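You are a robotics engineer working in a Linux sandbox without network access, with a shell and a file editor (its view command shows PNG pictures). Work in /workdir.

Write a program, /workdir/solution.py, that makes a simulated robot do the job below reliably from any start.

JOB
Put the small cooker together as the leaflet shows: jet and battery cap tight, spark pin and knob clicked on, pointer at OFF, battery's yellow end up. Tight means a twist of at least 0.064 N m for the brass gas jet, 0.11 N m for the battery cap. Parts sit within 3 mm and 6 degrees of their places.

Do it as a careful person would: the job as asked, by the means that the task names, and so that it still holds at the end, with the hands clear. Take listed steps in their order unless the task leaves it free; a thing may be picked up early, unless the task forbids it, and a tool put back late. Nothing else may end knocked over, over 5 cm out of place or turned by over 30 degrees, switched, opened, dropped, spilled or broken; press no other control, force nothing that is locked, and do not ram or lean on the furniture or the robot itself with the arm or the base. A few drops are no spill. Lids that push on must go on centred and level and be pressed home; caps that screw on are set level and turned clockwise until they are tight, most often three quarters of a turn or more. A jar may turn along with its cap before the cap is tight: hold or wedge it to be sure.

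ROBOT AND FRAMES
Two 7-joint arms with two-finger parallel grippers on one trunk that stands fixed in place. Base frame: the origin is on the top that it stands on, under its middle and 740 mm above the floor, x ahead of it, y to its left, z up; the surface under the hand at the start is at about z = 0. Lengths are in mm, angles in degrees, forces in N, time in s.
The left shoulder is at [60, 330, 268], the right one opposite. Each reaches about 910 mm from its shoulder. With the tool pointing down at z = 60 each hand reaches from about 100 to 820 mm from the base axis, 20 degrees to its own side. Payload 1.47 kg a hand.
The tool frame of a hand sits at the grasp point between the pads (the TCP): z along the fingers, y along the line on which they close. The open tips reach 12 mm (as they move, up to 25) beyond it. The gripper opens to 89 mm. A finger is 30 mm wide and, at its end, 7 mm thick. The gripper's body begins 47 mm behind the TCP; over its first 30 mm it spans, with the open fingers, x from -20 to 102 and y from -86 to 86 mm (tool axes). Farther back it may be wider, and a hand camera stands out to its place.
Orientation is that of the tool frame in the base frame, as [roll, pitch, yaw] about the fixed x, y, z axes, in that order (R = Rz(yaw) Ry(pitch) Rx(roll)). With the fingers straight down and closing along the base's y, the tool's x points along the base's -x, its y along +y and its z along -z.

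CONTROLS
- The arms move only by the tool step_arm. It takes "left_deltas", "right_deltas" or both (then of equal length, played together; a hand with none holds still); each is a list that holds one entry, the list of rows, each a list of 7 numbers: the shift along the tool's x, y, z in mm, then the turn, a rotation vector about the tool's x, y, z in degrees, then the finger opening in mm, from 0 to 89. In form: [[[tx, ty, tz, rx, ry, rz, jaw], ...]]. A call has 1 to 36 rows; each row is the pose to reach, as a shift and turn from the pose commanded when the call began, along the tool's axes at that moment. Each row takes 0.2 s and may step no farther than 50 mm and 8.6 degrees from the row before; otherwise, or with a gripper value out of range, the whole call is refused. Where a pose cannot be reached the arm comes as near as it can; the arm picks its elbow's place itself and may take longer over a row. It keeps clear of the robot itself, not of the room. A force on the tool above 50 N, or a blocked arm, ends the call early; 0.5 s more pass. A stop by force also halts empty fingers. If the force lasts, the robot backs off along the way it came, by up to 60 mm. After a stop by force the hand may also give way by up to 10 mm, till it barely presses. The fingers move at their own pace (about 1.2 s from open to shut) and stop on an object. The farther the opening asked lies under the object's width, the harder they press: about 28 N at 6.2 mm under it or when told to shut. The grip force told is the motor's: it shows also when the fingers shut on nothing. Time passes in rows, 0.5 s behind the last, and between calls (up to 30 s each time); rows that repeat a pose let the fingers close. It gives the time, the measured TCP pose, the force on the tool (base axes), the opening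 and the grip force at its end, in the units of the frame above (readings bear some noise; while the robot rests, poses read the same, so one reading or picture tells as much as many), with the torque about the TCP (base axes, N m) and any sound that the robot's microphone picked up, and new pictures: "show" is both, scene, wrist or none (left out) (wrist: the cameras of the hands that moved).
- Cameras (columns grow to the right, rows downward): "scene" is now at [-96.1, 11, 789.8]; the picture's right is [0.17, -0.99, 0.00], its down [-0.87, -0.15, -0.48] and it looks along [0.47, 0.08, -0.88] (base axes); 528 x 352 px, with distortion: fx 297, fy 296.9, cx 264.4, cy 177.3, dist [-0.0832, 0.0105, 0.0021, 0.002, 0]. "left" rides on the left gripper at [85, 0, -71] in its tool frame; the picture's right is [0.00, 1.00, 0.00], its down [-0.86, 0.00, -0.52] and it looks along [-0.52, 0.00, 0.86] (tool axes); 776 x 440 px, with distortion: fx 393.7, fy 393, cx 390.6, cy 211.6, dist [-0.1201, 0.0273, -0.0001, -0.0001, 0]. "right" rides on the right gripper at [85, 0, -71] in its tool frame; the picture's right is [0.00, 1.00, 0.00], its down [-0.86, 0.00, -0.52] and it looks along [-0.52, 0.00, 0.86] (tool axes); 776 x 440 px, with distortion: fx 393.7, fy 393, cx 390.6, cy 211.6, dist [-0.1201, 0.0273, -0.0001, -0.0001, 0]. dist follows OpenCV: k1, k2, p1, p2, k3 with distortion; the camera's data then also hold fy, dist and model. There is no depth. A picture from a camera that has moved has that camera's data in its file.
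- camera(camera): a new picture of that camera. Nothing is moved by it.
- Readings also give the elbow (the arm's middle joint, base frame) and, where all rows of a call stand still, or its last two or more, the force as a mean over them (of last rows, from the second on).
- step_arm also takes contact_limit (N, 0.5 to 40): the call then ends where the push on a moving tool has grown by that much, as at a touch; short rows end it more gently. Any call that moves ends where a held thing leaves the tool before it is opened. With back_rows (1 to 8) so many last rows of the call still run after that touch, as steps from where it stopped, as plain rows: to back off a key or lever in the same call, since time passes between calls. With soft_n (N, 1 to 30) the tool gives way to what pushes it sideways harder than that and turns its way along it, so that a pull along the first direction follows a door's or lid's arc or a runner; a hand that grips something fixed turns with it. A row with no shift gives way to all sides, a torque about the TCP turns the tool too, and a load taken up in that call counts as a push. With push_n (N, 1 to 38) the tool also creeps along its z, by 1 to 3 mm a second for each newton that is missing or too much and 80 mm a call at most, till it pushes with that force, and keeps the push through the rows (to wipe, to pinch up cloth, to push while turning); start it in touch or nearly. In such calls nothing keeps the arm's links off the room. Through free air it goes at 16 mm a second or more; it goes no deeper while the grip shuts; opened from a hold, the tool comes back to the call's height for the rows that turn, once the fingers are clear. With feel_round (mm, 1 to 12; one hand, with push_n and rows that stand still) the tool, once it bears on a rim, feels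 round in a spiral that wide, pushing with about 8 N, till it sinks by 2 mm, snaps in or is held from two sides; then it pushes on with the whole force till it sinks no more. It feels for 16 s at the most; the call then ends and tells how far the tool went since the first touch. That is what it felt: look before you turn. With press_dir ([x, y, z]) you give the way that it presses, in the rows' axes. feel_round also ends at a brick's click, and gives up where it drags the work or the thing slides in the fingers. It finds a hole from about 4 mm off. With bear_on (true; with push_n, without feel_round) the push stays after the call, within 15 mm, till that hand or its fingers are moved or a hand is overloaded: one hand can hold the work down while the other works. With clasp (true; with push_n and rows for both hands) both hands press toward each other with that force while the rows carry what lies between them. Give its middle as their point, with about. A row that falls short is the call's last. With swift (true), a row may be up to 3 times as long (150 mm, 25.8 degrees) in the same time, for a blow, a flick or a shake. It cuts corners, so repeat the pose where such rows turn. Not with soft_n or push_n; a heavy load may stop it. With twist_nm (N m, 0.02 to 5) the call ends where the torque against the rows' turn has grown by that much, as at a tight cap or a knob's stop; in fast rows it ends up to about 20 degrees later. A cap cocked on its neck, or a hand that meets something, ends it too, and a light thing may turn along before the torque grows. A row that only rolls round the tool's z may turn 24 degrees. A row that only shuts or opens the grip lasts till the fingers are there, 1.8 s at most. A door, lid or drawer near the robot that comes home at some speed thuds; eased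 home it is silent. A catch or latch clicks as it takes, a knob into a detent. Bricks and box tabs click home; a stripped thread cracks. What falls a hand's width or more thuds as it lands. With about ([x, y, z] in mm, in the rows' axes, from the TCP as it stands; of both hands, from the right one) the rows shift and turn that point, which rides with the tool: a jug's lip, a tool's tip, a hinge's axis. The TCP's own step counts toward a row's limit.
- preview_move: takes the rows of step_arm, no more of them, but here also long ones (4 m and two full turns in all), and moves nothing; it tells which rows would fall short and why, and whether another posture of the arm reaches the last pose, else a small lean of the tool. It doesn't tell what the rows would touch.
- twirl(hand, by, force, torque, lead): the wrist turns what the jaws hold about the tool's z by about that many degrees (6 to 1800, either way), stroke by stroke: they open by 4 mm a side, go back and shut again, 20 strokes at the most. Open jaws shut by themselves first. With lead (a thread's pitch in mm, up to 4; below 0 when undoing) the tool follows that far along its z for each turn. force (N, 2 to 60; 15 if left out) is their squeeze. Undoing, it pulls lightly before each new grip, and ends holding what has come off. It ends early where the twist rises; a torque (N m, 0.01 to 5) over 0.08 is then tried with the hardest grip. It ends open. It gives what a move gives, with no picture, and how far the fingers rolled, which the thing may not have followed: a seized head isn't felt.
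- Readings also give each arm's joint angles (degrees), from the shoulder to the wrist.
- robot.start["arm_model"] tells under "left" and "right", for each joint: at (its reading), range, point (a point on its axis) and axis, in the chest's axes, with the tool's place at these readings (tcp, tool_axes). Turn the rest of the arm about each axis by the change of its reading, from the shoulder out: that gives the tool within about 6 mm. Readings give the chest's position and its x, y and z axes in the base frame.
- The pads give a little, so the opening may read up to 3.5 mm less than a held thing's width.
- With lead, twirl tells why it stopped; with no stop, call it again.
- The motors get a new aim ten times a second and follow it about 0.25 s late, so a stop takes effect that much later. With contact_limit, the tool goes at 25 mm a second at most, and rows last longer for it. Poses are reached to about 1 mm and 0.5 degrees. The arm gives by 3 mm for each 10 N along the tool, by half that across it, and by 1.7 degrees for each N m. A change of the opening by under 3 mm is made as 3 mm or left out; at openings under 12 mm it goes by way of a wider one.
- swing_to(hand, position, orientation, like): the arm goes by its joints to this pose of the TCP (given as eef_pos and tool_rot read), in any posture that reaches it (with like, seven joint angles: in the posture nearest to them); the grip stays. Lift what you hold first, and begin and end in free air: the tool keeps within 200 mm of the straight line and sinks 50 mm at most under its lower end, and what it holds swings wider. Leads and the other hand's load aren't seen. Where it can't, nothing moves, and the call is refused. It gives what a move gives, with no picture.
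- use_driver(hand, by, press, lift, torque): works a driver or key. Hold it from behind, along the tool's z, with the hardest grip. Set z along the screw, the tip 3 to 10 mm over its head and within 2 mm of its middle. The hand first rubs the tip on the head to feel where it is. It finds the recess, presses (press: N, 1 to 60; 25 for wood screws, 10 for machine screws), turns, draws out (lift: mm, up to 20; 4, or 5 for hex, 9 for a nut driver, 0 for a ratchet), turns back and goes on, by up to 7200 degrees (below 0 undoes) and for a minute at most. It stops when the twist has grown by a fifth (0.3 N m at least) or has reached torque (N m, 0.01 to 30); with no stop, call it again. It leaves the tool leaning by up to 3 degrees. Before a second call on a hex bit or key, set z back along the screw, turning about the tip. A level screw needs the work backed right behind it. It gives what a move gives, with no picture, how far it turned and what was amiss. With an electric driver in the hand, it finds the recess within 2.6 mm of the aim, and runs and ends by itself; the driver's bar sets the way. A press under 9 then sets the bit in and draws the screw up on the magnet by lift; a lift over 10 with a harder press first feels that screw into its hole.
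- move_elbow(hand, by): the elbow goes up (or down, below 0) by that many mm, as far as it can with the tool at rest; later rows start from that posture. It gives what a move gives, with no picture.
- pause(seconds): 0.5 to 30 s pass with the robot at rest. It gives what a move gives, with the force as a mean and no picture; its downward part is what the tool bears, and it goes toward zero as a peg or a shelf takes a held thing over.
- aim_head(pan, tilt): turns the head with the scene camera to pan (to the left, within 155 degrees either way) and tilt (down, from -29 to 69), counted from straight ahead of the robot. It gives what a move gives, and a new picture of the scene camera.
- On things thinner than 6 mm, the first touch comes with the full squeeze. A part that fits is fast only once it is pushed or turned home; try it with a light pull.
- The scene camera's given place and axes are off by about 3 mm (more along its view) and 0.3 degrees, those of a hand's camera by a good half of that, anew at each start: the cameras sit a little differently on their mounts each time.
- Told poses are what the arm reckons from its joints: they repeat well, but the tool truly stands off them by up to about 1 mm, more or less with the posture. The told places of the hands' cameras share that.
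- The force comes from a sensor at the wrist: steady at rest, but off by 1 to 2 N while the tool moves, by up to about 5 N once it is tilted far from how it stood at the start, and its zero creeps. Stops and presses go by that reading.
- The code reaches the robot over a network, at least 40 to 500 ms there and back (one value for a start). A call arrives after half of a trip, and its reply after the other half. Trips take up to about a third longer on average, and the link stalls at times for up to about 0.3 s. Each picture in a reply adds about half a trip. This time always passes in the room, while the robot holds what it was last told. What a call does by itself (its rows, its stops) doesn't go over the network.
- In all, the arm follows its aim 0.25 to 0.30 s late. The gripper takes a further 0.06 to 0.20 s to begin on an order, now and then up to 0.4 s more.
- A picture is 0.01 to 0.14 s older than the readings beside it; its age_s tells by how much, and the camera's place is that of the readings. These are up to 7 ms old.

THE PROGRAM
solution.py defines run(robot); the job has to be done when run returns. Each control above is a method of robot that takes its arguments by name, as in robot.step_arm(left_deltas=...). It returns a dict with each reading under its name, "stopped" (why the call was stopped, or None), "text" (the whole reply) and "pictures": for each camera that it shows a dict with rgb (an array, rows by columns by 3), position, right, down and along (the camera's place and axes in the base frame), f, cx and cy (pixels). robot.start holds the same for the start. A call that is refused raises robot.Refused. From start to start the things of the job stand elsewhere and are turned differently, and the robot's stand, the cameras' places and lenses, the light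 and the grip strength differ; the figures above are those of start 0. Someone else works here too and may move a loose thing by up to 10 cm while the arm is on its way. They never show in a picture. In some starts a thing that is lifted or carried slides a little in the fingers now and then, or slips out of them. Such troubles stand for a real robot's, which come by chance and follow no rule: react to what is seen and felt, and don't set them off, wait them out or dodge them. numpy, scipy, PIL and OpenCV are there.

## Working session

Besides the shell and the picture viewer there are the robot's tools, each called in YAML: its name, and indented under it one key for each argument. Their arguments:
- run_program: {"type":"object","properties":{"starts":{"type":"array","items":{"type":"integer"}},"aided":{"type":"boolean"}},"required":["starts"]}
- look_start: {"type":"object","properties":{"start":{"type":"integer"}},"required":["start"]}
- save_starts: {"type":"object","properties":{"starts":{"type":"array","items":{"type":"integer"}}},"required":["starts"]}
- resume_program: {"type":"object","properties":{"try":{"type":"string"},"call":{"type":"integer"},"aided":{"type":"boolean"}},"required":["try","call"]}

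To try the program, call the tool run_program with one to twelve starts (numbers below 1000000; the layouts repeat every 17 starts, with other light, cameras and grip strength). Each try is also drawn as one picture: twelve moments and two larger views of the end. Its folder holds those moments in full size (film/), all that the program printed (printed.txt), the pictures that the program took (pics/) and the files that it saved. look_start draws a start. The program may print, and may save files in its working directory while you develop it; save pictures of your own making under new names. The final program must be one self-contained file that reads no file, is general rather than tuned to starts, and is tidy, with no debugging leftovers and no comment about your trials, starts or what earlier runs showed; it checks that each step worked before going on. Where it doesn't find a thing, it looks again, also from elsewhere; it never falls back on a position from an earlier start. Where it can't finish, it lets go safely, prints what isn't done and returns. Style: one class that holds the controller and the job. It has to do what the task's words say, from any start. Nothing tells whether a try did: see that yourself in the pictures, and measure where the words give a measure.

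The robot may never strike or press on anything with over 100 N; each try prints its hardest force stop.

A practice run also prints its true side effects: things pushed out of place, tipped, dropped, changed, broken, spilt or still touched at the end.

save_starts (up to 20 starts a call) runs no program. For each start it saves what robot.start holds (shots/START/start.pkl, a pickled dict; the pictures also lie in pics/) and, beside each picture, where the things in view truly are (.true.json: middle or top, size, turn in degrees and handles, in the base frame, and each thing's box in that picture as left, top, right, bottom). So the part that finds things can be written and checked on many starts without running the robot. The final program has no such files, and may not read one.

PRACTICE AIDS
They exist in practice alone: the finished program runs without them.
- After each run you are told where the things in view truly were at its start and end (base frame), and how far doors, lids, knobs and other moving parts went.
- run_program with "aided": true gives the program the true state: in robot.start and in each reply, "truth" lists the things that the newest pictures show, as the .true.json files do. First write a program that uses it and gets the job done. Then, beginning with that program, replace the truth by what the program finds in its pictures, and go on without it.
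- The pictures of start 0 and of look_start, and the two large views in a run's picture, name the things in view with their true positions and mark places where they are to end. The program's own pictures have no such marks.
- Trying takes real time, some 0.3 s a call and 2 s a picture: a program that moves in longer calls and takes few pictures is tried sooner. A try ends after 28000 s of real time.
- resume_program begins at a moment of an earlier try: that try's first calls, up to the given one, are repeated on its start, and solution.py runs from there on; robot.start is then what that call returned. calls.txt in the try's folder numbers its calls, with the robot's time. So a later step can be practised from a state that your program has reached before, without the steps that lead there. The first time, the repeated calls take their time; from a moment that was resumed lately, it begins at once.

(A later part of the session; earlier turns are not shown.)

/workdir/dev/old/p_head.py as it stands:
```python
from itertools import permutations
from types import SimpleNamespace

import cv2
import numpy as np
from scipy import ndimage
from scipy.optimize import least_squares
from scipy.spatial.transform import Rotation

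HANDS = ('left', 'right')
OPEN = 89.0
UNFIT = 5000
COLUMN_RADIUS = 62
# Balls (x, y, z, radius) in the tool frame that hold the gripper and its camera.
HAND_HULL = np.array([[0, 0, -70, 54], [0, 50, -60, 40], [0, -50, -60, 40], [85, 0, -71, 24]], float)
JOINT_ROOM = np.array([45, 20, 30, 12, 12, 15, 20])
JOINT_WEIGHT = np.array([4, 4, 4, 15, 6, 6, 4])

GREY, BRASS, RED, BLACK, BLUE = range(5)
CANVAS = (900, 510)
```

```bash
cd /workdir/dev; ls; cat p_head.py p_job.py
```

```text
base.py
debug.py
e.py
e1.py
ed.py
exp.py
geo.py
kin.py
lab.py
last
lg
m33.pkl
mk
mounts.pkl
old
old_lab.py
old_see.py
p_head.py
p_job.py
p_kin.py
p_motion.py
p_parts.py
p_see.py
p_shape.py
pv
sheet.py
t1.py
t10.py
t11.py
t12.py
t13.py
t14.py
t15.py
t16.py
t17.py
t18.py
t19.py
t2.py
t20.py
t21.py
t22.py
t23.py
t24.py
t25.py
t3.py
t4.py
t5.py
t6.py
t7.py
t8.py
t9.py
from itertools import permutations
from types import SimpleNamespace

import cv2
import numpy as np
from numpy.linalg import inv
from scipy.spatial.transform import Rotation

HANDS = ('left', 'right')
OPEN = 89.0
UNFIT = 5000
COLUMN_RADIUS, SHOULDER_RADIUS, OTHER_SHOULDER_RADIUS = 62, 80, 100
# Balls (x, y, z, radius) in the tool frame that hold the gripper and its camera.
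HAND_HULL = np.array([[0, 0, -70, 54], [0, 50, -60, 40], [0, -50, -60, 40], [85, 0, -71, 24]], float)
JOINT_ROOM = np.array([45, 20, 30, 12, 12, 15, 20])
JOINT_WEIGHT = np.array([4, 4, 4, 15, 6, 6, 4])

GREY, BRASS, RED, BLACK, BLUE, MIRROR = range(6)
CANVAS = (900, 510)

# Heights of a tray's floor, of the cooker's deck, and of a part's foot while it is carried.
TRAY_FLOOR, DECK, CARRY = 4, 70, 140
# Where a camera looks straight down from: first all over the table, then closer for what is still missing.
SURVEY = [(x, y, 420) for y, row in ((480, (220, 400)), (190, (400, 230)), (-380, (230, 400)), (-90, (400, 230))) for x in row]
CLOSE_LOOKS = [(x, y, 290) for y in range(-560, 700, 190) for x in (250, 420)]
DOWNWARD = np.array([[0, 1, 0], [1, 0, 0], [0, 0, -1]], float)



    # ------------------------------------------------------------ finding things

    def look(self, hand):
        picture = self.robot.camera(camera=hand)['pictures'][hand]
        return make_view(picture, hand, self.pose(hand), self.mounts[hand], self.state[hand + '_width'])

    def look_down(self, viewpoints):
        """Views straight down from the points that a camera gets to."""
        views = []
        for x, y, z in viewpoints:
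            hand, y = HANDS[int(y < 0)], max(y, self.wall + 100)
            tools = [pose_of([x, y, z], turn(2, yaw) @ DOWNWARD) @ inv(self.mounts[hand]) for yaw in (0, 25, -25, 90, -90, 180)]
            self.make_room(hand, y)
            if self.visit(hand, tools[:3]) or self.visit(hand, tools[3:]):
                self.move(hand, jaw=OPEN, rest=1)
                views.append(self.look(hand))
        return views

    def around(self, *names):
        """The placed shapes of all things but these."""
        return [(self.shapes[name], T) for name, T in self.places.items() if name not in names] + self.fixtures

    def spots(self, name, low, high):
        """The spots of a rectangle at which a thing may stand, on the table, in a tray or on the deck."""
        low, high = np.maximum(low, (-30, self.wall)), np.minimum(high, (self.front - 25, self.left_end))
        spots = grid(low, high, self.shapes[name].core.step)
        for foot, radius in [(np.array([-20, 0, 0]), 55)] + [(arm.shoulder, 75) for arm in self.arms.values()]:
            spots = spots[norm((spots - foot)[:, :2]) > radius]
        return self.on_floor(name, spots)

    def on_floor(self, name, spots):
        """Spots at the heights of what a thing stands on there."""
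        spots = spots * [1, 1, 0]
        for under, middle, half, height in FLOORS if name in STEPS else ():
            if under in self.places:
                spots[np.all(np.abs(carry(inv(self.places[under]), spots)[:, :2] - middle) < half, axis=1), 2] = height
        return spots

    def grounded(self, name):
        """A thing's place, set onto the floor if it stands level and about that high; and how sure its height is."""
        T = self.places[name]
        gap = self.on_floor(name, T[None, :3, 3])[0, 2] - T[2, 3]
        return (raised(T, gap), 0.2) if tilt_of(T) < 1 and abs(gap) < 3 or name == 'body' else (T, 0.7)

    def believable(self, name, rate, T, views):
        """Whether a rating is good enough, and no thing that looks alike suits the place better."""
        lead = rate - LEAST_RATING[name]
        rivals = [rival for kin in LOOKALIKES if name in kin for rival in kin if rival != name and rival not in self.done]
        return lead > 0 and not any(
            other - LEAST_RATING[rival] > lead for rival in rivals
            for other, _ in search(SHAPES[rival], views, T[:3, 3] + NEARBY, 1.5, self.around(name, rival), 1))

    def note(self, name, T):
        self.places[name] = self.last_seen[name] = T

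    def recognise(self, names, views, low=(-1000, -1000), high=(1000, 1000)):
        """Searches views for things; the likeliest place of one that was never found is kept for a closer look."""
        views = [SimpleNamespace(**vars(view)) for view in views]
        for s, T in self.around():
            wipe(views, s, T)
        for name in names:
            s, spots = self.shapes[name], self.spots(name, low, high)
            if name not in self.places and len(spots) and views:
                for rate, T in search(s, views, spots, s.core.step, self.around()):
                    self.last_seen.setdefault(name, T)
                    if self.believable(name, rate, T, views):
                        self.note(name, T)
                        wipe(views, s, T)
                        break

    def seek(self, name):
        """Looks for a thing: where it was last, then all over the table, then from closer by."""
        if name in self.places:
            return
        x, y = self.last_seen.get(name, np.eye(4))[:2, 3]
        closer = sorted((v for v in CLOSE_LOOKS if self.wall - 60 < v[1] < self.left_end), key=lambda v: abs(v[1] - y))
        rounds = [[(np.clip(x + dx, 230, 440), y + dy, 280) for dx, dy in ((-20, 45), (60, -45))], SURVEY]
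        for viewpoints in rounds + [closer[k:k + 4] for k in range(0, len(closer), 4)]:
            self.recognise([each for each in SHAPES if each not in self.done], self.look_down(viewpoints))
            if name in self.places:
                return
        raise RuntimeError('the %s is not to be found' % name)

    def follow(self, name, views):
        """Fits a thing anew to close views; tells whether it is still about where it was, else searches them for it."""
        s, others, (was, rise) = self.shapes[name], self.around(name), self.grounded(name)
        T = refine(s, was, views, others, 2.5, rise)
        found = [(rating(s, T, views, others) + 0.05, T)]
        if name != 'body':
            found += search(s, views, was[:3, 3] + NEARBY, 1.5, others, 1)
        rate, T = max(found, key=lambda f: f[0])
        if self.believable(name, rate, T, views):
            self.note(name, T)
            return True
        del self.places[name]
        self.find_near(name, views[-1])
        return False

    def find_near(self, name, view):
        """Searches a view for a thing around the place where it was last."""
        self.recognise([name], [view], self.last_seen[name][:2, 3] - 130, self.last_seen[name][:2, 3] + 130)

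    def calibrate(self, hand):
        """Finds how a camera sits on its hand, from views of the well all around."""
        for _ in range(3):
            self.seek('body')
            s, body, views = SHAPES['body'], self.grounded('body')[0], []
            self.make_room(hand, body[1, 3])
            for height, rolls in ((150, (-135, -45, 45, 135)), (260, (120, 0, -120))):
                above = [pose_of(at_height(body[:3, 3], height), upright(yaw)) for yaw in range(0, 360, 45)]
                _, q = min((self.stance(hand, [tool]) for tool in above), key=lambda way: way[0])
                for roll in rolls if q is not None else ():
                    if self.clearance(hand, np.r_[q[:6], roll]) > 0 and self.travel(hand, np.r_[q[:6], roll]):
                        self.move(hand, jaw=OPEN, rest=1)
                        views.append(self.look(hand))
            if len(views) > 3:
                body, shift = fit(s, body, views, [5, 5, 0.2, 0.2, 0.2, 2], reaches=(12, 8, 6, 4, 2.5, 1.5, 1.5), mount=(2.5, 0.25))
                for view in views:
                    view.camera = view.camera @ shift
                if rating(s, body, views) > 0.5:
                    self.mounts[hand] = self.mounts[hand] @ shift
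                    self.note('body', pose_of(at_height(body[:3, 3], 0), turn(2, bearing(body[:, 0]))))
                    return
            del self.places['body']
        raise RuntimeError('the %s camera gives no steady view of the body' % hand)

    def survey(self):
        """Calibrates the cameras and finds the things, the ends of the table and the room ahead."""
        views = self.look_down(SURVEY)
        self.recognise(['body'], views)
        for hand in reversed(HANDS):
            self.calibrate(hand)
        for view in views:
            view.camera = view.tool @ self.mounts[view.hand]
        self.recognise(TRAYS, views)
        x, y, _ = np.vstack([carry(T, s.points) for s, T in self.around()]).T
        if all(tray in self.places for tray in TRAYS):
            self.front = x.max() + 20
            self.wall = table_end(views, np.arange(min(y.min() - 30, -420), -1000, -2))
            self.left_end = table_end(views, np.arange(max(y.max() + 30, 450), 1000, 2))
        self.recognise(list(SHAPES), views)
        for name in STEPS:
            self.seek(name)
        self.fixtures.append((BATTERY_HOLDER, self.grounded('battery')[0]))

    # ------------------------------------------------------------ planning a step

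    def seat(self, name):
        return self.places['body'] @ STEPS[name].seat

    def crowding(self, name, tool, margin):
        """Cost of how near the fingers come to other things at a pose."""
        step, cost = STEPS[name], 0
        for s, T in self.around(name):
            if norm(carry(T, s.middle) - tool[:3, 3]) < s.radius + 160:
                gap = hand_gap(tool, step.width, step.opening, carry(T, s.points))
                cost += 8 * max(0, 6 - gap) ** 2 + UNFIT * (gap < margin)
        return cost

    def ways(self, hand, name, place, hold, period, margin=-0.5, coming=None):
        """(cost, posture above) pairs with which a hand comes down on a place of a part that it holds so."""
        found = []
        for tool in tools_for(place, hold, period):
            cost = self.crowding(name, tool, margin)
            if cost < UNFIT:
                strain, q = self.stance(hand, [above(tool, place), tool], coming)
                if strain < UNFIT:
                    found.append((cost + strain, q))
        return found

    def plan(self, name, goal, period, margin):
        """The hand, hold and ways down that suit best both for taking a part and for putting it to a goal."""
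        best = (UNFIT, None)
        for extra, hold in STEPS[name].holds:
            for hand in HANDS if extra < best[0] else ():
                takes = self.ways(hand, name, self.places[name], hold, SHAPES[name].period or 15, margin)
                puts = self.ways(hand, name, goal, hold, period) if takes else []
                if puts:
                    costs, ends = (np.array(column) for column in zip(*puts))
                    takes = [(cost + extra + np.min(costs + change(q, ends)) + change(self.joints(hand), q) / 3, q) for cost, q in takes]
                    best = min(best, (min(cost for cost, _ in takes), (hand, hold, takes)), key=lambda b: b[0])
        return best[1]

    def free_place(self, name):
        """A place on a tray or the deck with room around it, handy for both hands."""
        spots = self.on_floor(name, grid((240, -300), (420, 300), 20))
        spots = spots[spots[:, 2] > 0]
        points = np.vstack([carry(T, s.points) for s, T in self.around(name)])
        room = np.array([norm((points[points[:, 2] > spot[2] - 8] - spot)[:, :2]).min() for spot in spots])
        return pose_of(spots[np.argmax(np.minimum(room - SHAPES[name].radius, 35) - 0.05 * np.abs(spots[:, 1]))])

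    def nearest_tool(self, hand, place, hold, period):
        """The pose for a part's place that turns the hand least."""
        return max(tools_for(place, hold, period), key=lambda tool: np.sum(tool[:3, :3] * self.aim[hand][:3, :3]))

    # ------------------------------------------------------------ taking a part

    def holds(self, hand, name):
        return abs(self.state[hand + '_width'] - STEPS[name].width) < 3

    def withdraw(self, hand, jaw=None):
        """Opens the fingers and rises to a height at which the hand can travel."""
        if jaw is not None:
            self.move(hand, jaw=jaw, rest=1)
        self.aim[hand] = self.pose(hand)
        if self.aim[hand][2, 3] < 175:
            self.move(hand, self.aim[hand] @ pose_of([0, 0, -20]), step=10)
            self.move(hand, self.aim[hand] @ pose_of([0, 0, -max(20, 190 - self.aim[hand][2, 3])]), rest=1)

    def grip(self, hand, name, hold, margin):
        """Comes down on a part from above it, looking on the way, and grips it; gives its pose in the tool frame."""
        step, s, views = STEPS[name], SHAPES[name], []
        self.move(hand, jaw=max(step.opening, 50), rest=1)
        for stage in range(3):
            views.append(self.look(hand))
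            if not self.follow(name, views):
                return None
            tool = self.nearest_tool(hand, self.places[name], hold, s.period or 15)
            if self.crowding(name, tool, margin - 0.7) >= UNFIT:
                return None
            if stage == 0:
                clear = max(62, self.places[name][2, 3] + s.height + 12) - (tool[2, 3] - tip_reach(step.width))
                arrived = self.settle(hand, tool @ pose_of([0, 0, -clear]), jaw=step.opening)
            elif stage == 1:
                across = tool @ pose_of([0, 0, -clear])
                arrived = norm((across - self.aim[hand])[:3, 3]) < 2 or self.move(hand, across)
                arrived = arrived and self.settle(hand, tool, step=5, contact_limit=6)
            else:
                arrived = norm((tool - self.pose(hand))[:2, 3]) < 1.2 or self.settle(hand, tool, step=2, contact_limit=6)
            if not arrived:
                return None
        x, _, z = (inv(self.pose(hand)) @ tool)[:3, 3]
        self.move(hand, jaw=0, rest=2)
        return pose_of([x, 0, z]) @ hold if self.holds(hand, name) else None

    def shove(self, name):
        """Draws a flat part out of a corner with the shut finger tips."""
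        s, T = SHAPES[name], self.places[name]
        if s.height > s.radius / 2:
            return
        hand = HANDS[int(T[1, 3] < 0)]
        points = np.vstack([carry(P, each.points) for each, P in self.around(name)])
        yaw = max(range(0, 360, 15), key=lambda yaw: norm((points - T[:3, 3] - 25 * heading(yaw))[:, :2]).min())
        top = T[:3, 3] + 0.55 * s.radius * heading(yaw) + [0, 0, s.height + tip_reach(0)]
        tools = [pose_of(top, upright(yaw + roll)) for roll in (90, -90, 45, -45, 135, -135)]
        self.make_room(hand, T[1, 3])
        if self.go(hand, [self.stance(hand, [raised(tool, 130), tool], self.joints(hand)) for tool in tools]):
            tool = pose_of(top, self.aim[hand][:3, :3])
            self.settle(hand, raised(tool, 50), jaw=0)
            self.move(hand, raised(tool, -3), step=3, contact_limit=3)
            if abs(self.pose(hand)[2, 3] - top[2]) < 4:
                self.move(hand, pose_of(25 * heading(yaw)) @ self.aim[hand], step=3, push_n=3)
                self.note(name, pose_of(25 * heading(yaw)) @ T)
            self.withdraw(hand)
            self.move(hand, jaw=OPEN, rest=1)
            self.follow(name, [self.look(hand)])

    # ------------------------------------------------------------ putting a part in

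    def in_hand(self, name, held, view):
        """A held part's pose in the tool frame as a view shows it; from then on it hides what lies behind it."""
        T = in_fingers(SHAPES[name], held, view)
        view.covers.append((SHAPES[name], T))
        return inv(view.tool) @ T

    def seen_seat(self, name, views):
        """A part's seat, from close views of what takes it."""
        step, body = STEPS[name], self.places['body']
        others = [(DECK_SHAPE, body)] + [(SHAPES[part], body @ T) for part, T in self.done.items() if part != step.base]
        s, T = (SOCKETS[step.base], body) if step.base in SOCKETS else (SHAPES[step.base], body @ self.done[step.base])
        T = refine(s, T, views, others, 2, rise=0.3)
        return pose_of(at_height(T[:3, 3], 0), body[:3, :3]) @ step.seat

    def line_up(self, hand, name, held):
        """Carries a part over its seat; gives its pose in the tool frame and the tool's pose with the part at home."""
        step, views = STEPS[name], []
        self.make_room(hand, self.seat(name)[1, 3])
        if not self.go(hand, self.ways(hand, name, self.seat(name), held, step.period, coming=self.joints(hand))):
            return held, None
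        self.move(hand, rest=1)
        for stage in range(2):
            if not self.holds(hand, name):
                return held, None
            views.append(self.look(hand))
            held = self.in_hand(name, held, views[-1])
            if not self.follow('body', views):
                return held, None
            tool = self.nearest_tool(hand, self.seen_seat(name, views), held, step.period)
            if not self.settle(hand, raised(tool, step.rim - step.seated + (24, 4)[stage]), step=(15, 4)[stage], contact_limit=8):
                return held, None
        return held, tool

    def enter(self, hand, name, held, tool, zero):
        """Lowers a part until it has found its way, trying closely around where it meets something."""
        step = STEPS[name]
        for shift in FEEL_PATTERN:
            there = pose_of(shift) @ tool
            if norm(shift):
                self.lift(hand, 2.5, step=2.5)
                self.settle(hand, raised(there, self.pose(hand)[2, 3] - there[2, 3]))
            self.lift(hand, there[2, 3] - 3 - self.pose(hand)[2, 3], step=1.5, contact_limit=2.5 + 2 * (name == 'pot stand'))
            if self.holds(hand, name) and (self.pose(hand) @ held)[2, 3] > step.entered:
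                self.push(hand, 4, zero)
            if not self.holds(hand, name):
                return False
            if (self.pose(hand) @ held)[2, 3] < step.entered:
                return True
        return False

    def click_on(self, hand, step, zero):
        """Presses a part home, until it withstands a light pull."""
        for force in (step.click, step.click + 8):
            self.push(hand, force, zero, rows=12)
            self.lift(hand, 2.2, step=1, rest=2)
            fast = self.support(hand) < zero - 2.5
            self.lift(hand, -2.2, step=1, rest=1)
            if fast:
                return True
        return False

    def screw_on(self, hand, step, held):
        """Turns a part clockwise until the wrist feels the twist that makes it tight."""
        part = self.pose(hand) @ held
        centred = pose_of(at_height(part[:3, 3], part[2, 3] + step.holds[0][1][2, 3]), upright(bearing(-self.aim[hand][:, 0])))
        if norm(held[:2, 3]) > 1.2 or tilt_of(self.aim[hand]) < 177.5:
            self.move(hand, jaw=step.opening, rest=1)
            self.settle(hand, centred, step=3, spin=3)
        for _ in range(6):
            free = self.call('twirl', hand=hand, by=360, lead=step.lead, torque=0.8 * step.twist, force=22)
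            self.aim[hand], self.jaw[hand] = self.pose(hand), self.state[hand + '_width']
            if free:
                continue
            self.move(hand, rest=2)
            zero = self.twist(hand)
            self.move(hand, jaw=0, rest=2)
            for _ in range(20):
                self.move(hand, self.aim[hand] @ spun(2), rest=2)
                if self.twist(hand) - zero > step.twist:
                    return True
            self.move(hand, jaw=step.opening, rest=1)
            self.move(hand, self.aim[hand] @ spun(-40))
        return False

    def set_down(self, hand, name, held, place):
        """Carries a part to a place and lowers it until it stands."""
        self.lift(hand, max(0, CARRY - (self.pose(hand) @ held)[2, 3]), step=10)
        period = SHAPES[name].period or 15
        self.make_room(hand, place[1, 3])
        if self.go(hand, self.ways(hand, name, place, held, period, coming=self.joints(hand))):
            tool = self.nearest_tool(hand, place, held, period)
            self.move(hand, raised(tool, 60))
            self.move(hand, raised(tool, -4), step=3, contact_limit=4)
        else:
            self.lift(hand, -CARRY - 10, step=5, contact_limit=4)
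        self.last_seen[name] = self.pose(hand) @ held

    def take_up(self, hand, taken):
        """Lifts a gripped part off its place."""
        top = above(self.aim[hand], taken)
        self.lift(hand, 16, step=4, contact_limit=10)
        self.move(hand, top, step=20)

    def put_in(self, hand, name, held, taken):
        """Brings a gripped part to its seat and makes it fast; tells whether that felt right."""
        step, zero = STEPS[name], self.support(hand)
        entered = (step.click or step.lead) and norm((taken - self.seat(name))[:3, 3]) < step.entered - step.seated
        if not entered:
            self.take_up(hand, taken)
        for _ in range(4):
            if entered or not self.holds(hand, name) or 'body' not in self.places:
                break
            held, tool = self.line_up(hand, name, held)
            zero = self.support(hand)
            entered = tool is not None and self.enter(hand, name, held, tool, zero)
            if not entered:
                self.lift(hand, max(0, CARRY - (self.pose(hand) @ held)[2, 3]), step=10)
        if entered:
            self.last_seen[name] = self.pose(hand) @ held
            return self.click_on(hand, step, zero) if step.click else self.screw_on(hand, step, held) if step.lead else True
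        if self.holds(hand, name):
            self.set_down(hand, name, held, taken)
        else:
            self.last_seen[name] = self.pose(hand)
        return False

    def at_home(self, name, view):
        """A part's pose in the body's frame if a view shows it within the limits of its place, else None."""
        s, seat, others = SHAPES[name], self.seat(name), self.around()
        rate, T = max(((rating(s, T, [view], others), T) for T in (
            refine(s, seat @ spun(yaw), [view], others, 2, 0.7) for yaw in (s.yaws if name == 'jet' else [0]))), key=lambda f: f[0])
        off = inv(seat) @ T
        turned = abs(bearing(off[:, 0])) if name in ('knob', 'pot stand') else 0
        if rate > LEAST_RATING[name] - 0.17 and norm(off[:2, 3]) < 2.7 and abs(off[2, 3]) < 2.3 and turned < 4.5:
            return STEPS[name].seat @ pose_of(at_height(off[:3, 3], 0), off[:3, :3])
        return None

    def count_in(self, name, T):
        """From now on a part belongs to the body."""
        body, piece = self.shapes['body'], placed_piece(SHAPES[name], T)
        self.done[name], self.shapes['body'] = T, shape(piece, placed_piece(body, np.eye(4)), period=360)
        if name != 'drip ring':
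            self.shapes['body'].core = body.core

    def assemble(self, name):
        """One step of the leaflet, tried until the part is felt to be fast and seen to be in its place."""
        step, margin, self.barred = STEPS[name], 0.8, []
        for _ in range(10):
            self.seek('body')
            self.seek(name)
            aside, plan = None, self.plan(name, self.seat(name), step.period, margin)
            if plan is None:
                aside = self.free_place(name)
                plan = self.plan(name, aside, SHAPES[name].period or 15, margin)
            if plan is None:
                margin, self.barred = 0.3, []
                self.shove(name)
                continue
            hand, hold, ways = plan
            self.make_room(hand, [self.places[name][1, 3], self.seat(name)[1, 3]])
            held = self.grip(hand, name, hold, margin) if self.go(hand, ways) else None
            if held is None:
                margin += 1.5 * bool(self.state['stopped'])
                self.withdraw(hand, step.opening)
                continue
            taken = self.places.pop(name)
            if aside is not None:
                self.take_up(hand, taken)
                self.set_down(hand, name, held, aside)
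            fast = aside is None and self.put_in(hand, name, held, taken)
            self.withdraw(hand, step.opening)
            self.move(hand, jaw=OPEN, rest=1)
            view = self.look(hand)
            T = self.at_home(name, view) if fast else None
            if T is not None:
                self.count_in(name, T)
                return
            self.places[name] = self.last_seen[name]
            self.follow(name, [view])
        raise RuntimeError('the %s would not go into its place' % name)

    def work(self):
        try:
            self.survey()
            for name in STEPS:
                self.assemble(name)
        except (RuntimeError, self.robot.Refused) as trouble:
            print('Stopped: %s. Not done: %s.' % (trouble, ', '.join(name for name in STEPS if name not in self.done)))
        for hand in HANDS:
            self.withdraw(hand)
            self.move(hand, jaw=OPEN)
            self.park(hand)


def run(robot):
    Cooker(robot).work()
```

```bash
cd /workdir/dev; cat p_motion.py; cat mk; cat debug.py
```

```text
class Cooker:
    """The controller of both arms, and the job."""

    def __init__(self, robot):
        self.robot, self.state = robot, robot.start
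        self.arms = {hand: arm_model(robot.start, hand) for hand in HANDS}
        self.aim = {hand: self.pose(hand) for hand in HANDS}
        self.jaw = dict.fromkeys(HANDS, OPEN)
        self.mounts = {hand: inv(self.pose(hand)) @ told_camera(robot.start['pictures'][hand]) for hand in HANDS}
        # Until the table has been seen, a wall is taken to stand close on the right and the leaflet close ahead.
        self.wall, self.left_end, self.front = min(-480, self.pose('right')[1, 3] - 90), 800, 480
        # The parts that are in count to the body's shape; done holds their poses in its frame.
        self.shapes, self.places, self.last_seen, self.done = dict(SHAPES), {}, {}, {}
        self.fixtures, self.barred = [], []

    # ------------------------------------------------------------ readings and plain moves

    def call(self, control, **arguments):
        """Runs a control and keeps its readings; tells whether it ran to its end."""
        self.state = getattr(self.robot, control)(**arguments)
        return not self.state['stopped']

    def pose(self, hand):
        axes = Rotation.from_euler('xyz', self.state[hand + '_tool_rot'], degrees=True)
        return pose_of(self.state[hand + '_eef_pos'], axes.as_matrix())

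    def joints(self, hand):
        return np.array(self.state[hand + '_joint angles'], float)

    def support(self, hand):
        """The upward force on a tool."""
        return (self.state.get(hand + '_mean force') or self.state[hand + '_force'])[2]

    def twist(self, hand):
        """The torque on a tool against a clockwise turn."""
        return self.state[hand + '_ft_torque'][2]

    def move(self, hand, goal=None, jaw=None, step=30.0, spin=8.0, rest=0, **options):
        """A straight move of the tool; tells whether it ran to its end."""
        goal = self.aim[hand] if goal is None else goal
        if jaw is not None:
            self.jaw[hand] = float(np.clip(jaw, 0, OPEN))
        way = inv(self.aim[hand]) @ goal
        way = np.r_[way[:3, 3], Rotation.from_matrix(way[:3, :3]).as_rotvec(degrees=True)]
        count = int(np.clip(np.ceil(max(norm(way[:3]) / step, norm(way[3:]) / spin)), 1, 36 - rest))
        rows = [[*map(float, way * min(k / count, 1)), self.jaw[hand]] for k in range(1, count + rest + 1)]
        whole = self.call('step_arm', **{hand + '_deltas': [rows]}, **options)
        whole = whole and 'push_n' not in options
        if whole and norm((self.pose(hand) - goal)[:3, 3]) > 12:
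            self.barred.append((hand, goal, abs(self.joints(hand)[4]) > 90))
            whole = False
        self.aim[hand] = goal if whole else self.pose(hand)
        return whole

    def lift(self, hand, by, **options):
        return self.move(hand, raised(self.aim[hand], by), **options)

    def settle(self, hand, goal, **options):
        """Moves to a pose and takes out what the arm misses it by, if that is more than its joints stick."""
        whole = self.move(hand, goal, rest=1, **options)
        miss = (goal - self.pose(hand))[:3, 3]
        if whole and (norm(miss[:2]) > 0.9 or abs(miss[2]) > 1.2):
            self.aim[hand] = pose_of(-0.8 * miss) @ goal
            whole = self.move(hand, goal, rest=1)
        return whole

    def ease(self, hand, zero):
        """Rises until the tool barely presses; zero is its force in free air."""
        for _ in range(5):
            if self.support(hand) < zero + 1.5:
                break
            self.lift(hand, min(6, (self.support(hand) - zero) / 2.8), step=3, rest=2)
        self.aim[hand] = self.pose(hand)

    def push(self, hand, force, zero, rows=5):
        """Presses along the tool, then eases off."""
        self.move(hand, rest=rows, push_n=force)
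        self.ease(hand, zero)

    # ------------------------------------------------------------ postures and travel

    def clearance(self, hand, q):
        """How far postures keep from the side wall, the leaflet, and the arms' columns and shoulders."""
        arm = self.arms[hand]
        p, R, elbow, wrist = forward(arm, q)
        hull, size = p[..., None, :] + np.einsum('...ij,kj->...ki', R, HAND_HULL[:, :3]), HAND_HULL[:, 3]
        x, y, z = np.moveaxis(hull, -1, 0)
        gaps = [y - self.wall, np.maximum(self.front + 0.3 * z - x, z - 290)]
        gaps += [norm((hull - each.shoulder)[..., :2]) - COLUMN_RADIUS for each in self.arms.values()]
        gaps += [norm(hull - arm.shoulder) - SHOULDER_RADIUS, norm(hull - arm.shoulder * [1, -1, 1]) - OTHER_SHOULDER_RADIUS]
        for side in (90, -90):
            housing = arm.shoulder + 50 * heading(q[..., 0] * arm.sign[0] + side)
            gaps.append(norm(hull - housing[..., None, :]) - 68)
        return np.min([(np.min(gaps, axis=0) - size).min(-1), elbow[..., 1] - 105 - self.wall, wrist[..., 1] - 70 - self.wall], axis=0)

    def strain(self, hand, q):
        """Cost of postures: an upright elbow, an unflipped wrist, its own side and room at the joints are best."""
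        arm = self.arms[hand]
        p, R, elbow, _ = forward(arm, q)
        out, lean = unit((p - arm.shoulder)[..., :2]), elbow - arm.shoulder
        sideways = np.abs(lean[..., 0] * out[..., 1] - lean[..., 1] * out[..., 0])
        room = np.minimum(q - arm.limits[:, 0], arm.limits[:, 1] - q)
        across = -p[..., 1] * np.sign(arm.shoulder[1])
        gap, flipped = self.clearance(hand, q), np.abs(q[..., 4]) > 90
        unfit = gap < 0
        for _, tool, flip in (bar for bar in self.barred if bar[0] == hand):
            unfit |= (norm((p - tool[:3, 3])[..., :2]) < 25) & (np.sum(R * tool[:3, :3], axis=(-2, -1)) > 2.97) & (flipped == flip)
        return (sideways + 90 * flipped + 5 * np.maximum(0, 450 - elbow[..., 2]) + 2 * np.maximum(0, np.abs(q[..., 2]) - 80)
                + np.maximum(0, JOINT_ROOM - room) @ JOINT_WEIGHT + np.maximum(0, across - 50) + 3 * np.maximum(0, across - 220)
                + 0.7 * np.maximum(0, 32 - gap) ** 2 + UNFIT * unfit)

    def bar(self, hand, q):
        """Keeps an arm from trying again for a posture that it could not get to."""
        self.barred.append((hand, pose_of(*forward(self.arms[hand], q)[:2]), abs(q[4]) > 90))

    def stance(self, hand, poses, coming=None):
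        """Cost and first posture of the best way through poses that lie close together."""
        total, first = 0, None
        for tool in reversed(poses):
            q = postures(self.arms[hand], tool)
            if not len(q):
                return np.inf, None
            cost = self.strain(hand, q) / len(poses)
            q, cost = q[np.argsort(cost)[:70]], np.sort(cost)[:70]
            if first is not None:
                jump = np.maximum(0, np.abs(q[:, None] - first[None]) - [45, 45, 45, 45, 15, 45, 12])
                cost = cost + np.min(total + 5 * jump.sum(-1), axis=1)
            total, first = cost, q
        if coming is not None:
            total = total + change(coming, first)
        return total.min(), first[total.argmin()]

    def stations(self, hand):
        """Postures in free air ahead of an arm, through which it changes over its wrist."""
        arm, found = self.arms[hand], []
        for radius, height, flip in ((300, 240, 0), (210, 210, 1), (210, 210, -1)):
            p = at_height(arm.shoulder + radius * heading(10 * arm.sign[0]), height)
            q = postures(arm, pose_of(p, upright(90)))
            q = q[np.round(q[:, 4] / 180) == flip]
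            found.append(q[self.strain(hand, q).argmin()])
        return found

    def leg_cost(self, hand, a, b):
        """Cost of a straight way in joint space; infinite where it is far from clear."""
        q = np.linspace(a, b, 15)
        p, R, _, _ = forward(self.arms[hand], q)
        low = (p[:, None] + np.einsum('nij,kj->nki', R, HAND_HULL[:, :3]))[..., 2] - HAND_HULL[:, 3]
        low = np.minimum(low.min(axis=1), p[:, 2] - 25)
        gap = self.clearance(hand, q)
        tight, sag = min(gap[0], gap[-1], 10) - gap.min(), min(low[0], low[-1], 170) - low.min()
        flips = np.round(a[4] / 180) != np.round(b[4] / 180)
        if tight > 25 or flips and (sag > 12 or p[:, 0].max() > 560 or np.ptp(p[:, 1]) > 220):
            return np.inf
        return np.abs(b - a).max() + 40 + 25 * max(0, tight) + 2 * max(0, sag)

    def hop(self, hand, a, b, depth=0):
        """Swings along a straight way in joint space, in pieces that keep close to their chords and do not sag."""
        arm, q = self.arms[hand], np.linspace(a, b, 21)
        p, R, _, _ = forward(arm, q)
        tilt, middle = np.degrees(np.arccos(np.clip(-R[:, 2, 2], -1, 1))), q[10]
        sag = min(p[0, 2], p[-1, 2], 220) - p[:, 2]
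        if depth > 4:
            return False
        if tilt.max() > max(tilt[0], tilt[-1]) + 15:
            middle = q[tilt.argmax()]
        elif sag.max() > 10:
            k = sag.argmax()
            higher = np.vstack([postures(arm, pose_of(p[k] + [0, 0, sag[k] + 10], R[k])), q[k] + 1000])
            middle = higher[np.abs(higher - q[k]).max(1).argmin()]
            if np.abs(middle - q[k]).max() > 40:
                return False
        elif norm(p - np.linspace(p[0], p[-1], 21)).max() < 150:
            try:
                angles = Rotation.from_matrix(R[-1]).as_euler('xyz', degrees=True)
                whole = self.call('swing_to', hand=hand, position=p[-1].tolist(), orientation=angles.tolist(), like=b.tolist())
                self.aim[hand] = pose_of(p[-1], R[-1]) if whole else self.pose(hand)
                return whole
            except self.robot.Refused:
                if np.abs(b - a).max() < 20:
                    return False
        return self.hop(hand, a, middle, depth + 1) and self.hop(hand, middle, b, depth + 1)

    def travel(self, hand, goal):
        """Takes an arm to a posture, directly or by way of its stations."""
        stations = self.stations(hand)
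        for least in range(2):
            here, routes = self.joints(hand), []
            if np.abs(goal - here).max() < 1:
                return True
            for count in range(least, 3):
                for via in permutations(stations, count):
                    route = [here, *(q.copy() for q in via), goal]
                    for k in range(1, count + 1):
                        route[k][6] = np.interp(k, [0, count + 1], [here[6], goal[6]])
                    routes.append((sum(self.leg_cost(hand, a, b) for a, b in zip(route, route[1:])), route))
            cost, route = min(routes, key=lambda r: r[0])
            if np.isinf(cost):
                return False
            if all(self.hop(hand, a, b) for a, b in zip(route, route[1:])):
                return True
            if self.state['stopped']:
                return False
        return False

    def go(self, hand, ways):
        """Takes an arm to the cheapest that it can of some (cost, posture) pairs."""
        tried = len(self.barred)
        for cost, q in sorted(ways, key=lambda way: way[0]):
            if cost < UNFIT and self.strain(hand, q) < UNFIT and len(self.barred) < tried + 4:
                if self.travel(hand, q):
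                    return True
                if self.state['stopped']:
                    break
                self.bar(hand, q)
        return False

    def visit(self, hand, poses):
        """Takes a hand to the handiest of some poses in free air."""
        return self.go(hand, [self.stance(hand, [tool], self.joints(hand)) for tool in poses])

    def park(self, hand, clear_of=0):
        """Raises a hand on its own side, away from the y at which the other one works."""
        side = np.sign(self.arms[hand].shoulder[1])
        y = max(self.wall + 105, side * max(380, np.max(side * np.array(clear_of)) + 300))
        here = self.pose(hand)[:3, 3]
        if here[2] < 250 or side * (y - here[1]) > 30:
            self.visit(hand, [pose_of([x, y, 300], upright(yaw)) for x in (300, 360) for yaw in range(0, 360, 45)])

    def make_room(self, hand, ys):
        self.park(HANDS[1 - HANDS.index(hand)], ys)
#!/bin/bash
# mk [final | RESUME_PKL [STOP_AT]]
cd /workdir; cat dev/p_head.py dev/p_kin.py dev/p_shape.py dev/p_parts.py dev/p_see.py dev/p_motion.py dev/p_job.py > solution.py
if [ "$1" != final ]; then cat dev/debug.py >> solution.py; echo "RESUME='$1'; STOP_AT='$2'" >> solution.py; fi
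python3 -m py_compile solution.py; python3 -m pyflakes solution.py 2>/dev/null | head


# ======== development wrapper (not part of the final program)
import pickle, time, os, traceback
np.set_printoptions(precision=1, suppress=True, linewidth=200)
TRUE_NAMES = {'body': 'small cooker body', 'jet': 'brass gas jet', 'flame ring': 'brass flame ring', 'crown': 'burner crown', 'collar': 'knob collar', 'knob': 'flame knob', 'battery': 'ignition battery', 'pot stand': 'round pot stand'}
LOG = open('log.txt', 'w')
def log(*a): print(*a, file=LOG, flush=True)
def six(T): return np.r_[T[:3, 3], Rotation.from_matrix(T[:3, :3]).as_rotvec(degrees=True)]
class Proxy:
    def __init__(s, robot, n): s.r, s.n, s.Refused, s.start, s.truth, s.fresh = robot, n, robot.Refused, robot.start, {}, set()
    def __getattr__(s, k):
        def f(**kw):
            try: o = getattr(s.r, k)(**kw)
            except s.r.Refused as e: s.n += 1; log('   refused', s.n, k, str(e)[:90]); raise
            s.n += 1
            if k == 'camera': s.truth = {t['name']: t for t in o.get('truth') or []}; return o
            h = kw.get('hand') or ('left' if 'left_deltas' in kw else 'right')
            opts = {a: b for a, b in kw.items() if a not in ('left_deltas', 'right_deltas', 'hand', 'position', 'orientation', 'like')}
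            R = Rotation.from_euler('xyz', o[h + '_tool_rot'], degrees=True).as_matrix()
            log('   #%d t%.0f %s %s' % (s.n, o['t'], h[0], k[:5]), np.array(o[h + '_eef_pos']), 'yaw%.0f tilt%.0f' % (bearing(-R[:, 0]), np.degrees(np.arccos(min(1, -R[2, 2])))), 'F', np.array(o[h + '_force']), 'Tz%.2f w%.1f' % (o[h + '_ft_torque'][2], o[h + '_width']),
                opts or '', 'STOP ' + o['stopped'][-70:] if o['stopped'] else '', 'HEARD %s' % o['heard'] if o.get('heard') else '', 'rolled %s' % o['fingers rolled'] if 'fingers rolled' in o else '', np.round(o[h + '_joint angles']).astype(int) if k == 'swing_to' else '')
            return o
        return f
class Debug(Cooker):
    meta = []; cur = ''
    def true(s, name):
        t = s.robot.truth.get(TRUE_NAMES.get(name, name))
        if t:
            R = turn(2, t['yaw'] + 90 * (name == 'knob')); p = at_height(t['centre'], t['foot_top_z'][0])
            return pose_of(p + (R @ [-57.5, 0, 0] if name == 'body' else 0), R), t['tilt']
    def err(s, name, T):
        t = s.true(name)
        if not t: return ''
        c = carry(T, [0, 0, SHAPES[name].height / 2 * (name != 'body')])
        return 'err %s yaw%.1f truetilt %s' % (np.r_[(c - t[0][:3, 3])[:2], T[2, 3] - t[0][2, 3]], wrap(bearing(T[:, 0]) - bearing(t[0][:, 0]), SHAPES[name].period or 1e-9), t[1])
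    def look(s, hand):
        v = super().look(hand); v.n = s.robot.n
        s.meta.append(dict(n=v.n, hand=hand, tool=v.tool, mount=s.mounts[hand], width=s.state[hand + '_width'], cur=s.cur, truth=s.robot.truth, places=dict(s.places), done=dict(s.done)))
        pickle.dump(s.meta, open('meta.pkl', 'wb')); log('   #%d look' % v.n); return v
    def believable(s, name, rate, T, views):
        ok = super().believable(name, rate, T, views)
        log('  see', name, '%.2f' % rate, ok, T[:3, 3], 'yaw%.1f tilt%.1f' % (bearing(T[:, 0]), tilt_of(T)), s.err(name, T), [v.n for v in views]); return ok
    def in_hand(s, name, held, view):
        new = super().in_hand(name, held, view); t = s.true(name); view.held = held
        s.meta[-1]['held'] = held
        log('  held', name, new[:3, 3], 'was', held[:3, 3], 'lean', six(new @ inv(held))[3:], s.err(name, view.tool @ new), (DBG[-1][0] * 100).astype(int))
        if t:
            d = (t[0][:3, 3] + [0, 0, SHAPES[name].height / 2] - carry(view.tool @ held, [0, 0, SHAPES[name].height / 2])) @ view.tool[:3, :3]
            if norm(d) > 3 + 2 * (name == 'drip ring') or abs(t[1] - tilt_of(view.tool @ held)) > 2.5: log('  SLID', name, d, t[1]); print('slid', name, d, t[1])
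        return new
    def seen_seat(s, name, views):
        T = super().seen_seat(name, views); t = s.true('body')
        log('  seat', name, T[:3, 3], 'body-based', s.seat(name)[:3, 3], 'true', (t[0] @ STEPS[name].seat)[:3, 3] if t else ''); return T
    def plan(s, name, goal, period, margin):
        t = time.time(); p = super().plan(name, goal, period, margin)
        log('  plan', name, 'm', margin, 'to', goal[:3, 3], *([None] if p is None else (p[0], p[1][:3, 3], 'lean %.0f' % (180 - tilt_of(p[1])), 'cost %.0f' % min(c for c, _ in p[2]))), '%.1fs' % (time.time() - t)); return p
    def travel(s, hand, goal):
        ok = super().travel(hand, goal)
        if not ok or np.abs(s.joints(hand) - goal).max() > 20: log('  TRAVEL', ok, hand, np.round(goal), np.round(s.joints(hand)))
        return ok
    def calibrate(s, hand):
        m = s.mounts[hand]; super().calibrate(hand); log('  calibrated', hand, np.round(six(inv(m) @ s.mounts[hand]), 2).tolist(), s.err('body', s.places['body']))
    def at_home(s, name, view):
        T = super().at_home(name, view); P = s.seat(name) if T is None else s.places['body'] @ T
        log('  home', name, T is not None, '%.2f' % rating(SHAPES[name], P, [view], s.around()), six(inv(s.seat(name)) @ P), s.err(name, P)); return T
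    def enter(s, hand, name, held, tool, zero):
        n = s.robot.n; ok = super().enter(hand, name, held, tool, zero); log('  enter', name, ok, 'foot %.1f' % (s.pose(hand) @ held)[2, 3], 'calls', s.robot.n - n); s.extra += (s.robot.n - n) * (s.robot.n - n > 4); return ok
    def grip(s, hand, name, hold, margin):
        s.tries += 1; held = super().grip(hand, name, hold, margin); log('  grip', name, held is not None)
        if held is not None: s.meta[-1]['ref'] = held
        return held
    def survey(s):
        if not s.resumed: super().survey(); log('  table', s.wall, s.left_end, s.front)
    def assemble(s, name):
        if name in s.done: return
        if name == STOP_AT: raise RuntimeError('dev stop')
        s.cur = name; s.tries = s.extra = 0; t = time.time()
        pickle.dump((s.robot.n, {k: v for k, v in vars(s).items() if k not in ('robot', 'resumed')}), open('state_%s.pkl' % name.replace(' ', ''), 'wb'))
        log('STEP', name, 'call', s.robot.n, 'real %.0f' % (time.time() - T0))
        super().assemble(name)
        if s.tries > 1 or s.extra: print(name, 'tries', s.tries, 'felt', s.extra)
T0 = time.time()
def run(robot):
    if RESUME:
        n, saved = pickle.load(open(RESUME, 'rb')); c = Debug.__new__(Debug); vars(c).update(saved); c.robot = Proxy(robot, n); c.resumed = True
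    else:
        c = Debug(Proxy(robot, 0)); c.resumed = False
    try: c.work()
    except Exception: log(traceback.format_exc()); print(traceback.format_exc()[-600:])
    print('done', len(c.done), 'calls', c.robot.n, 'real %.0f' % (time.time() - T0))
```

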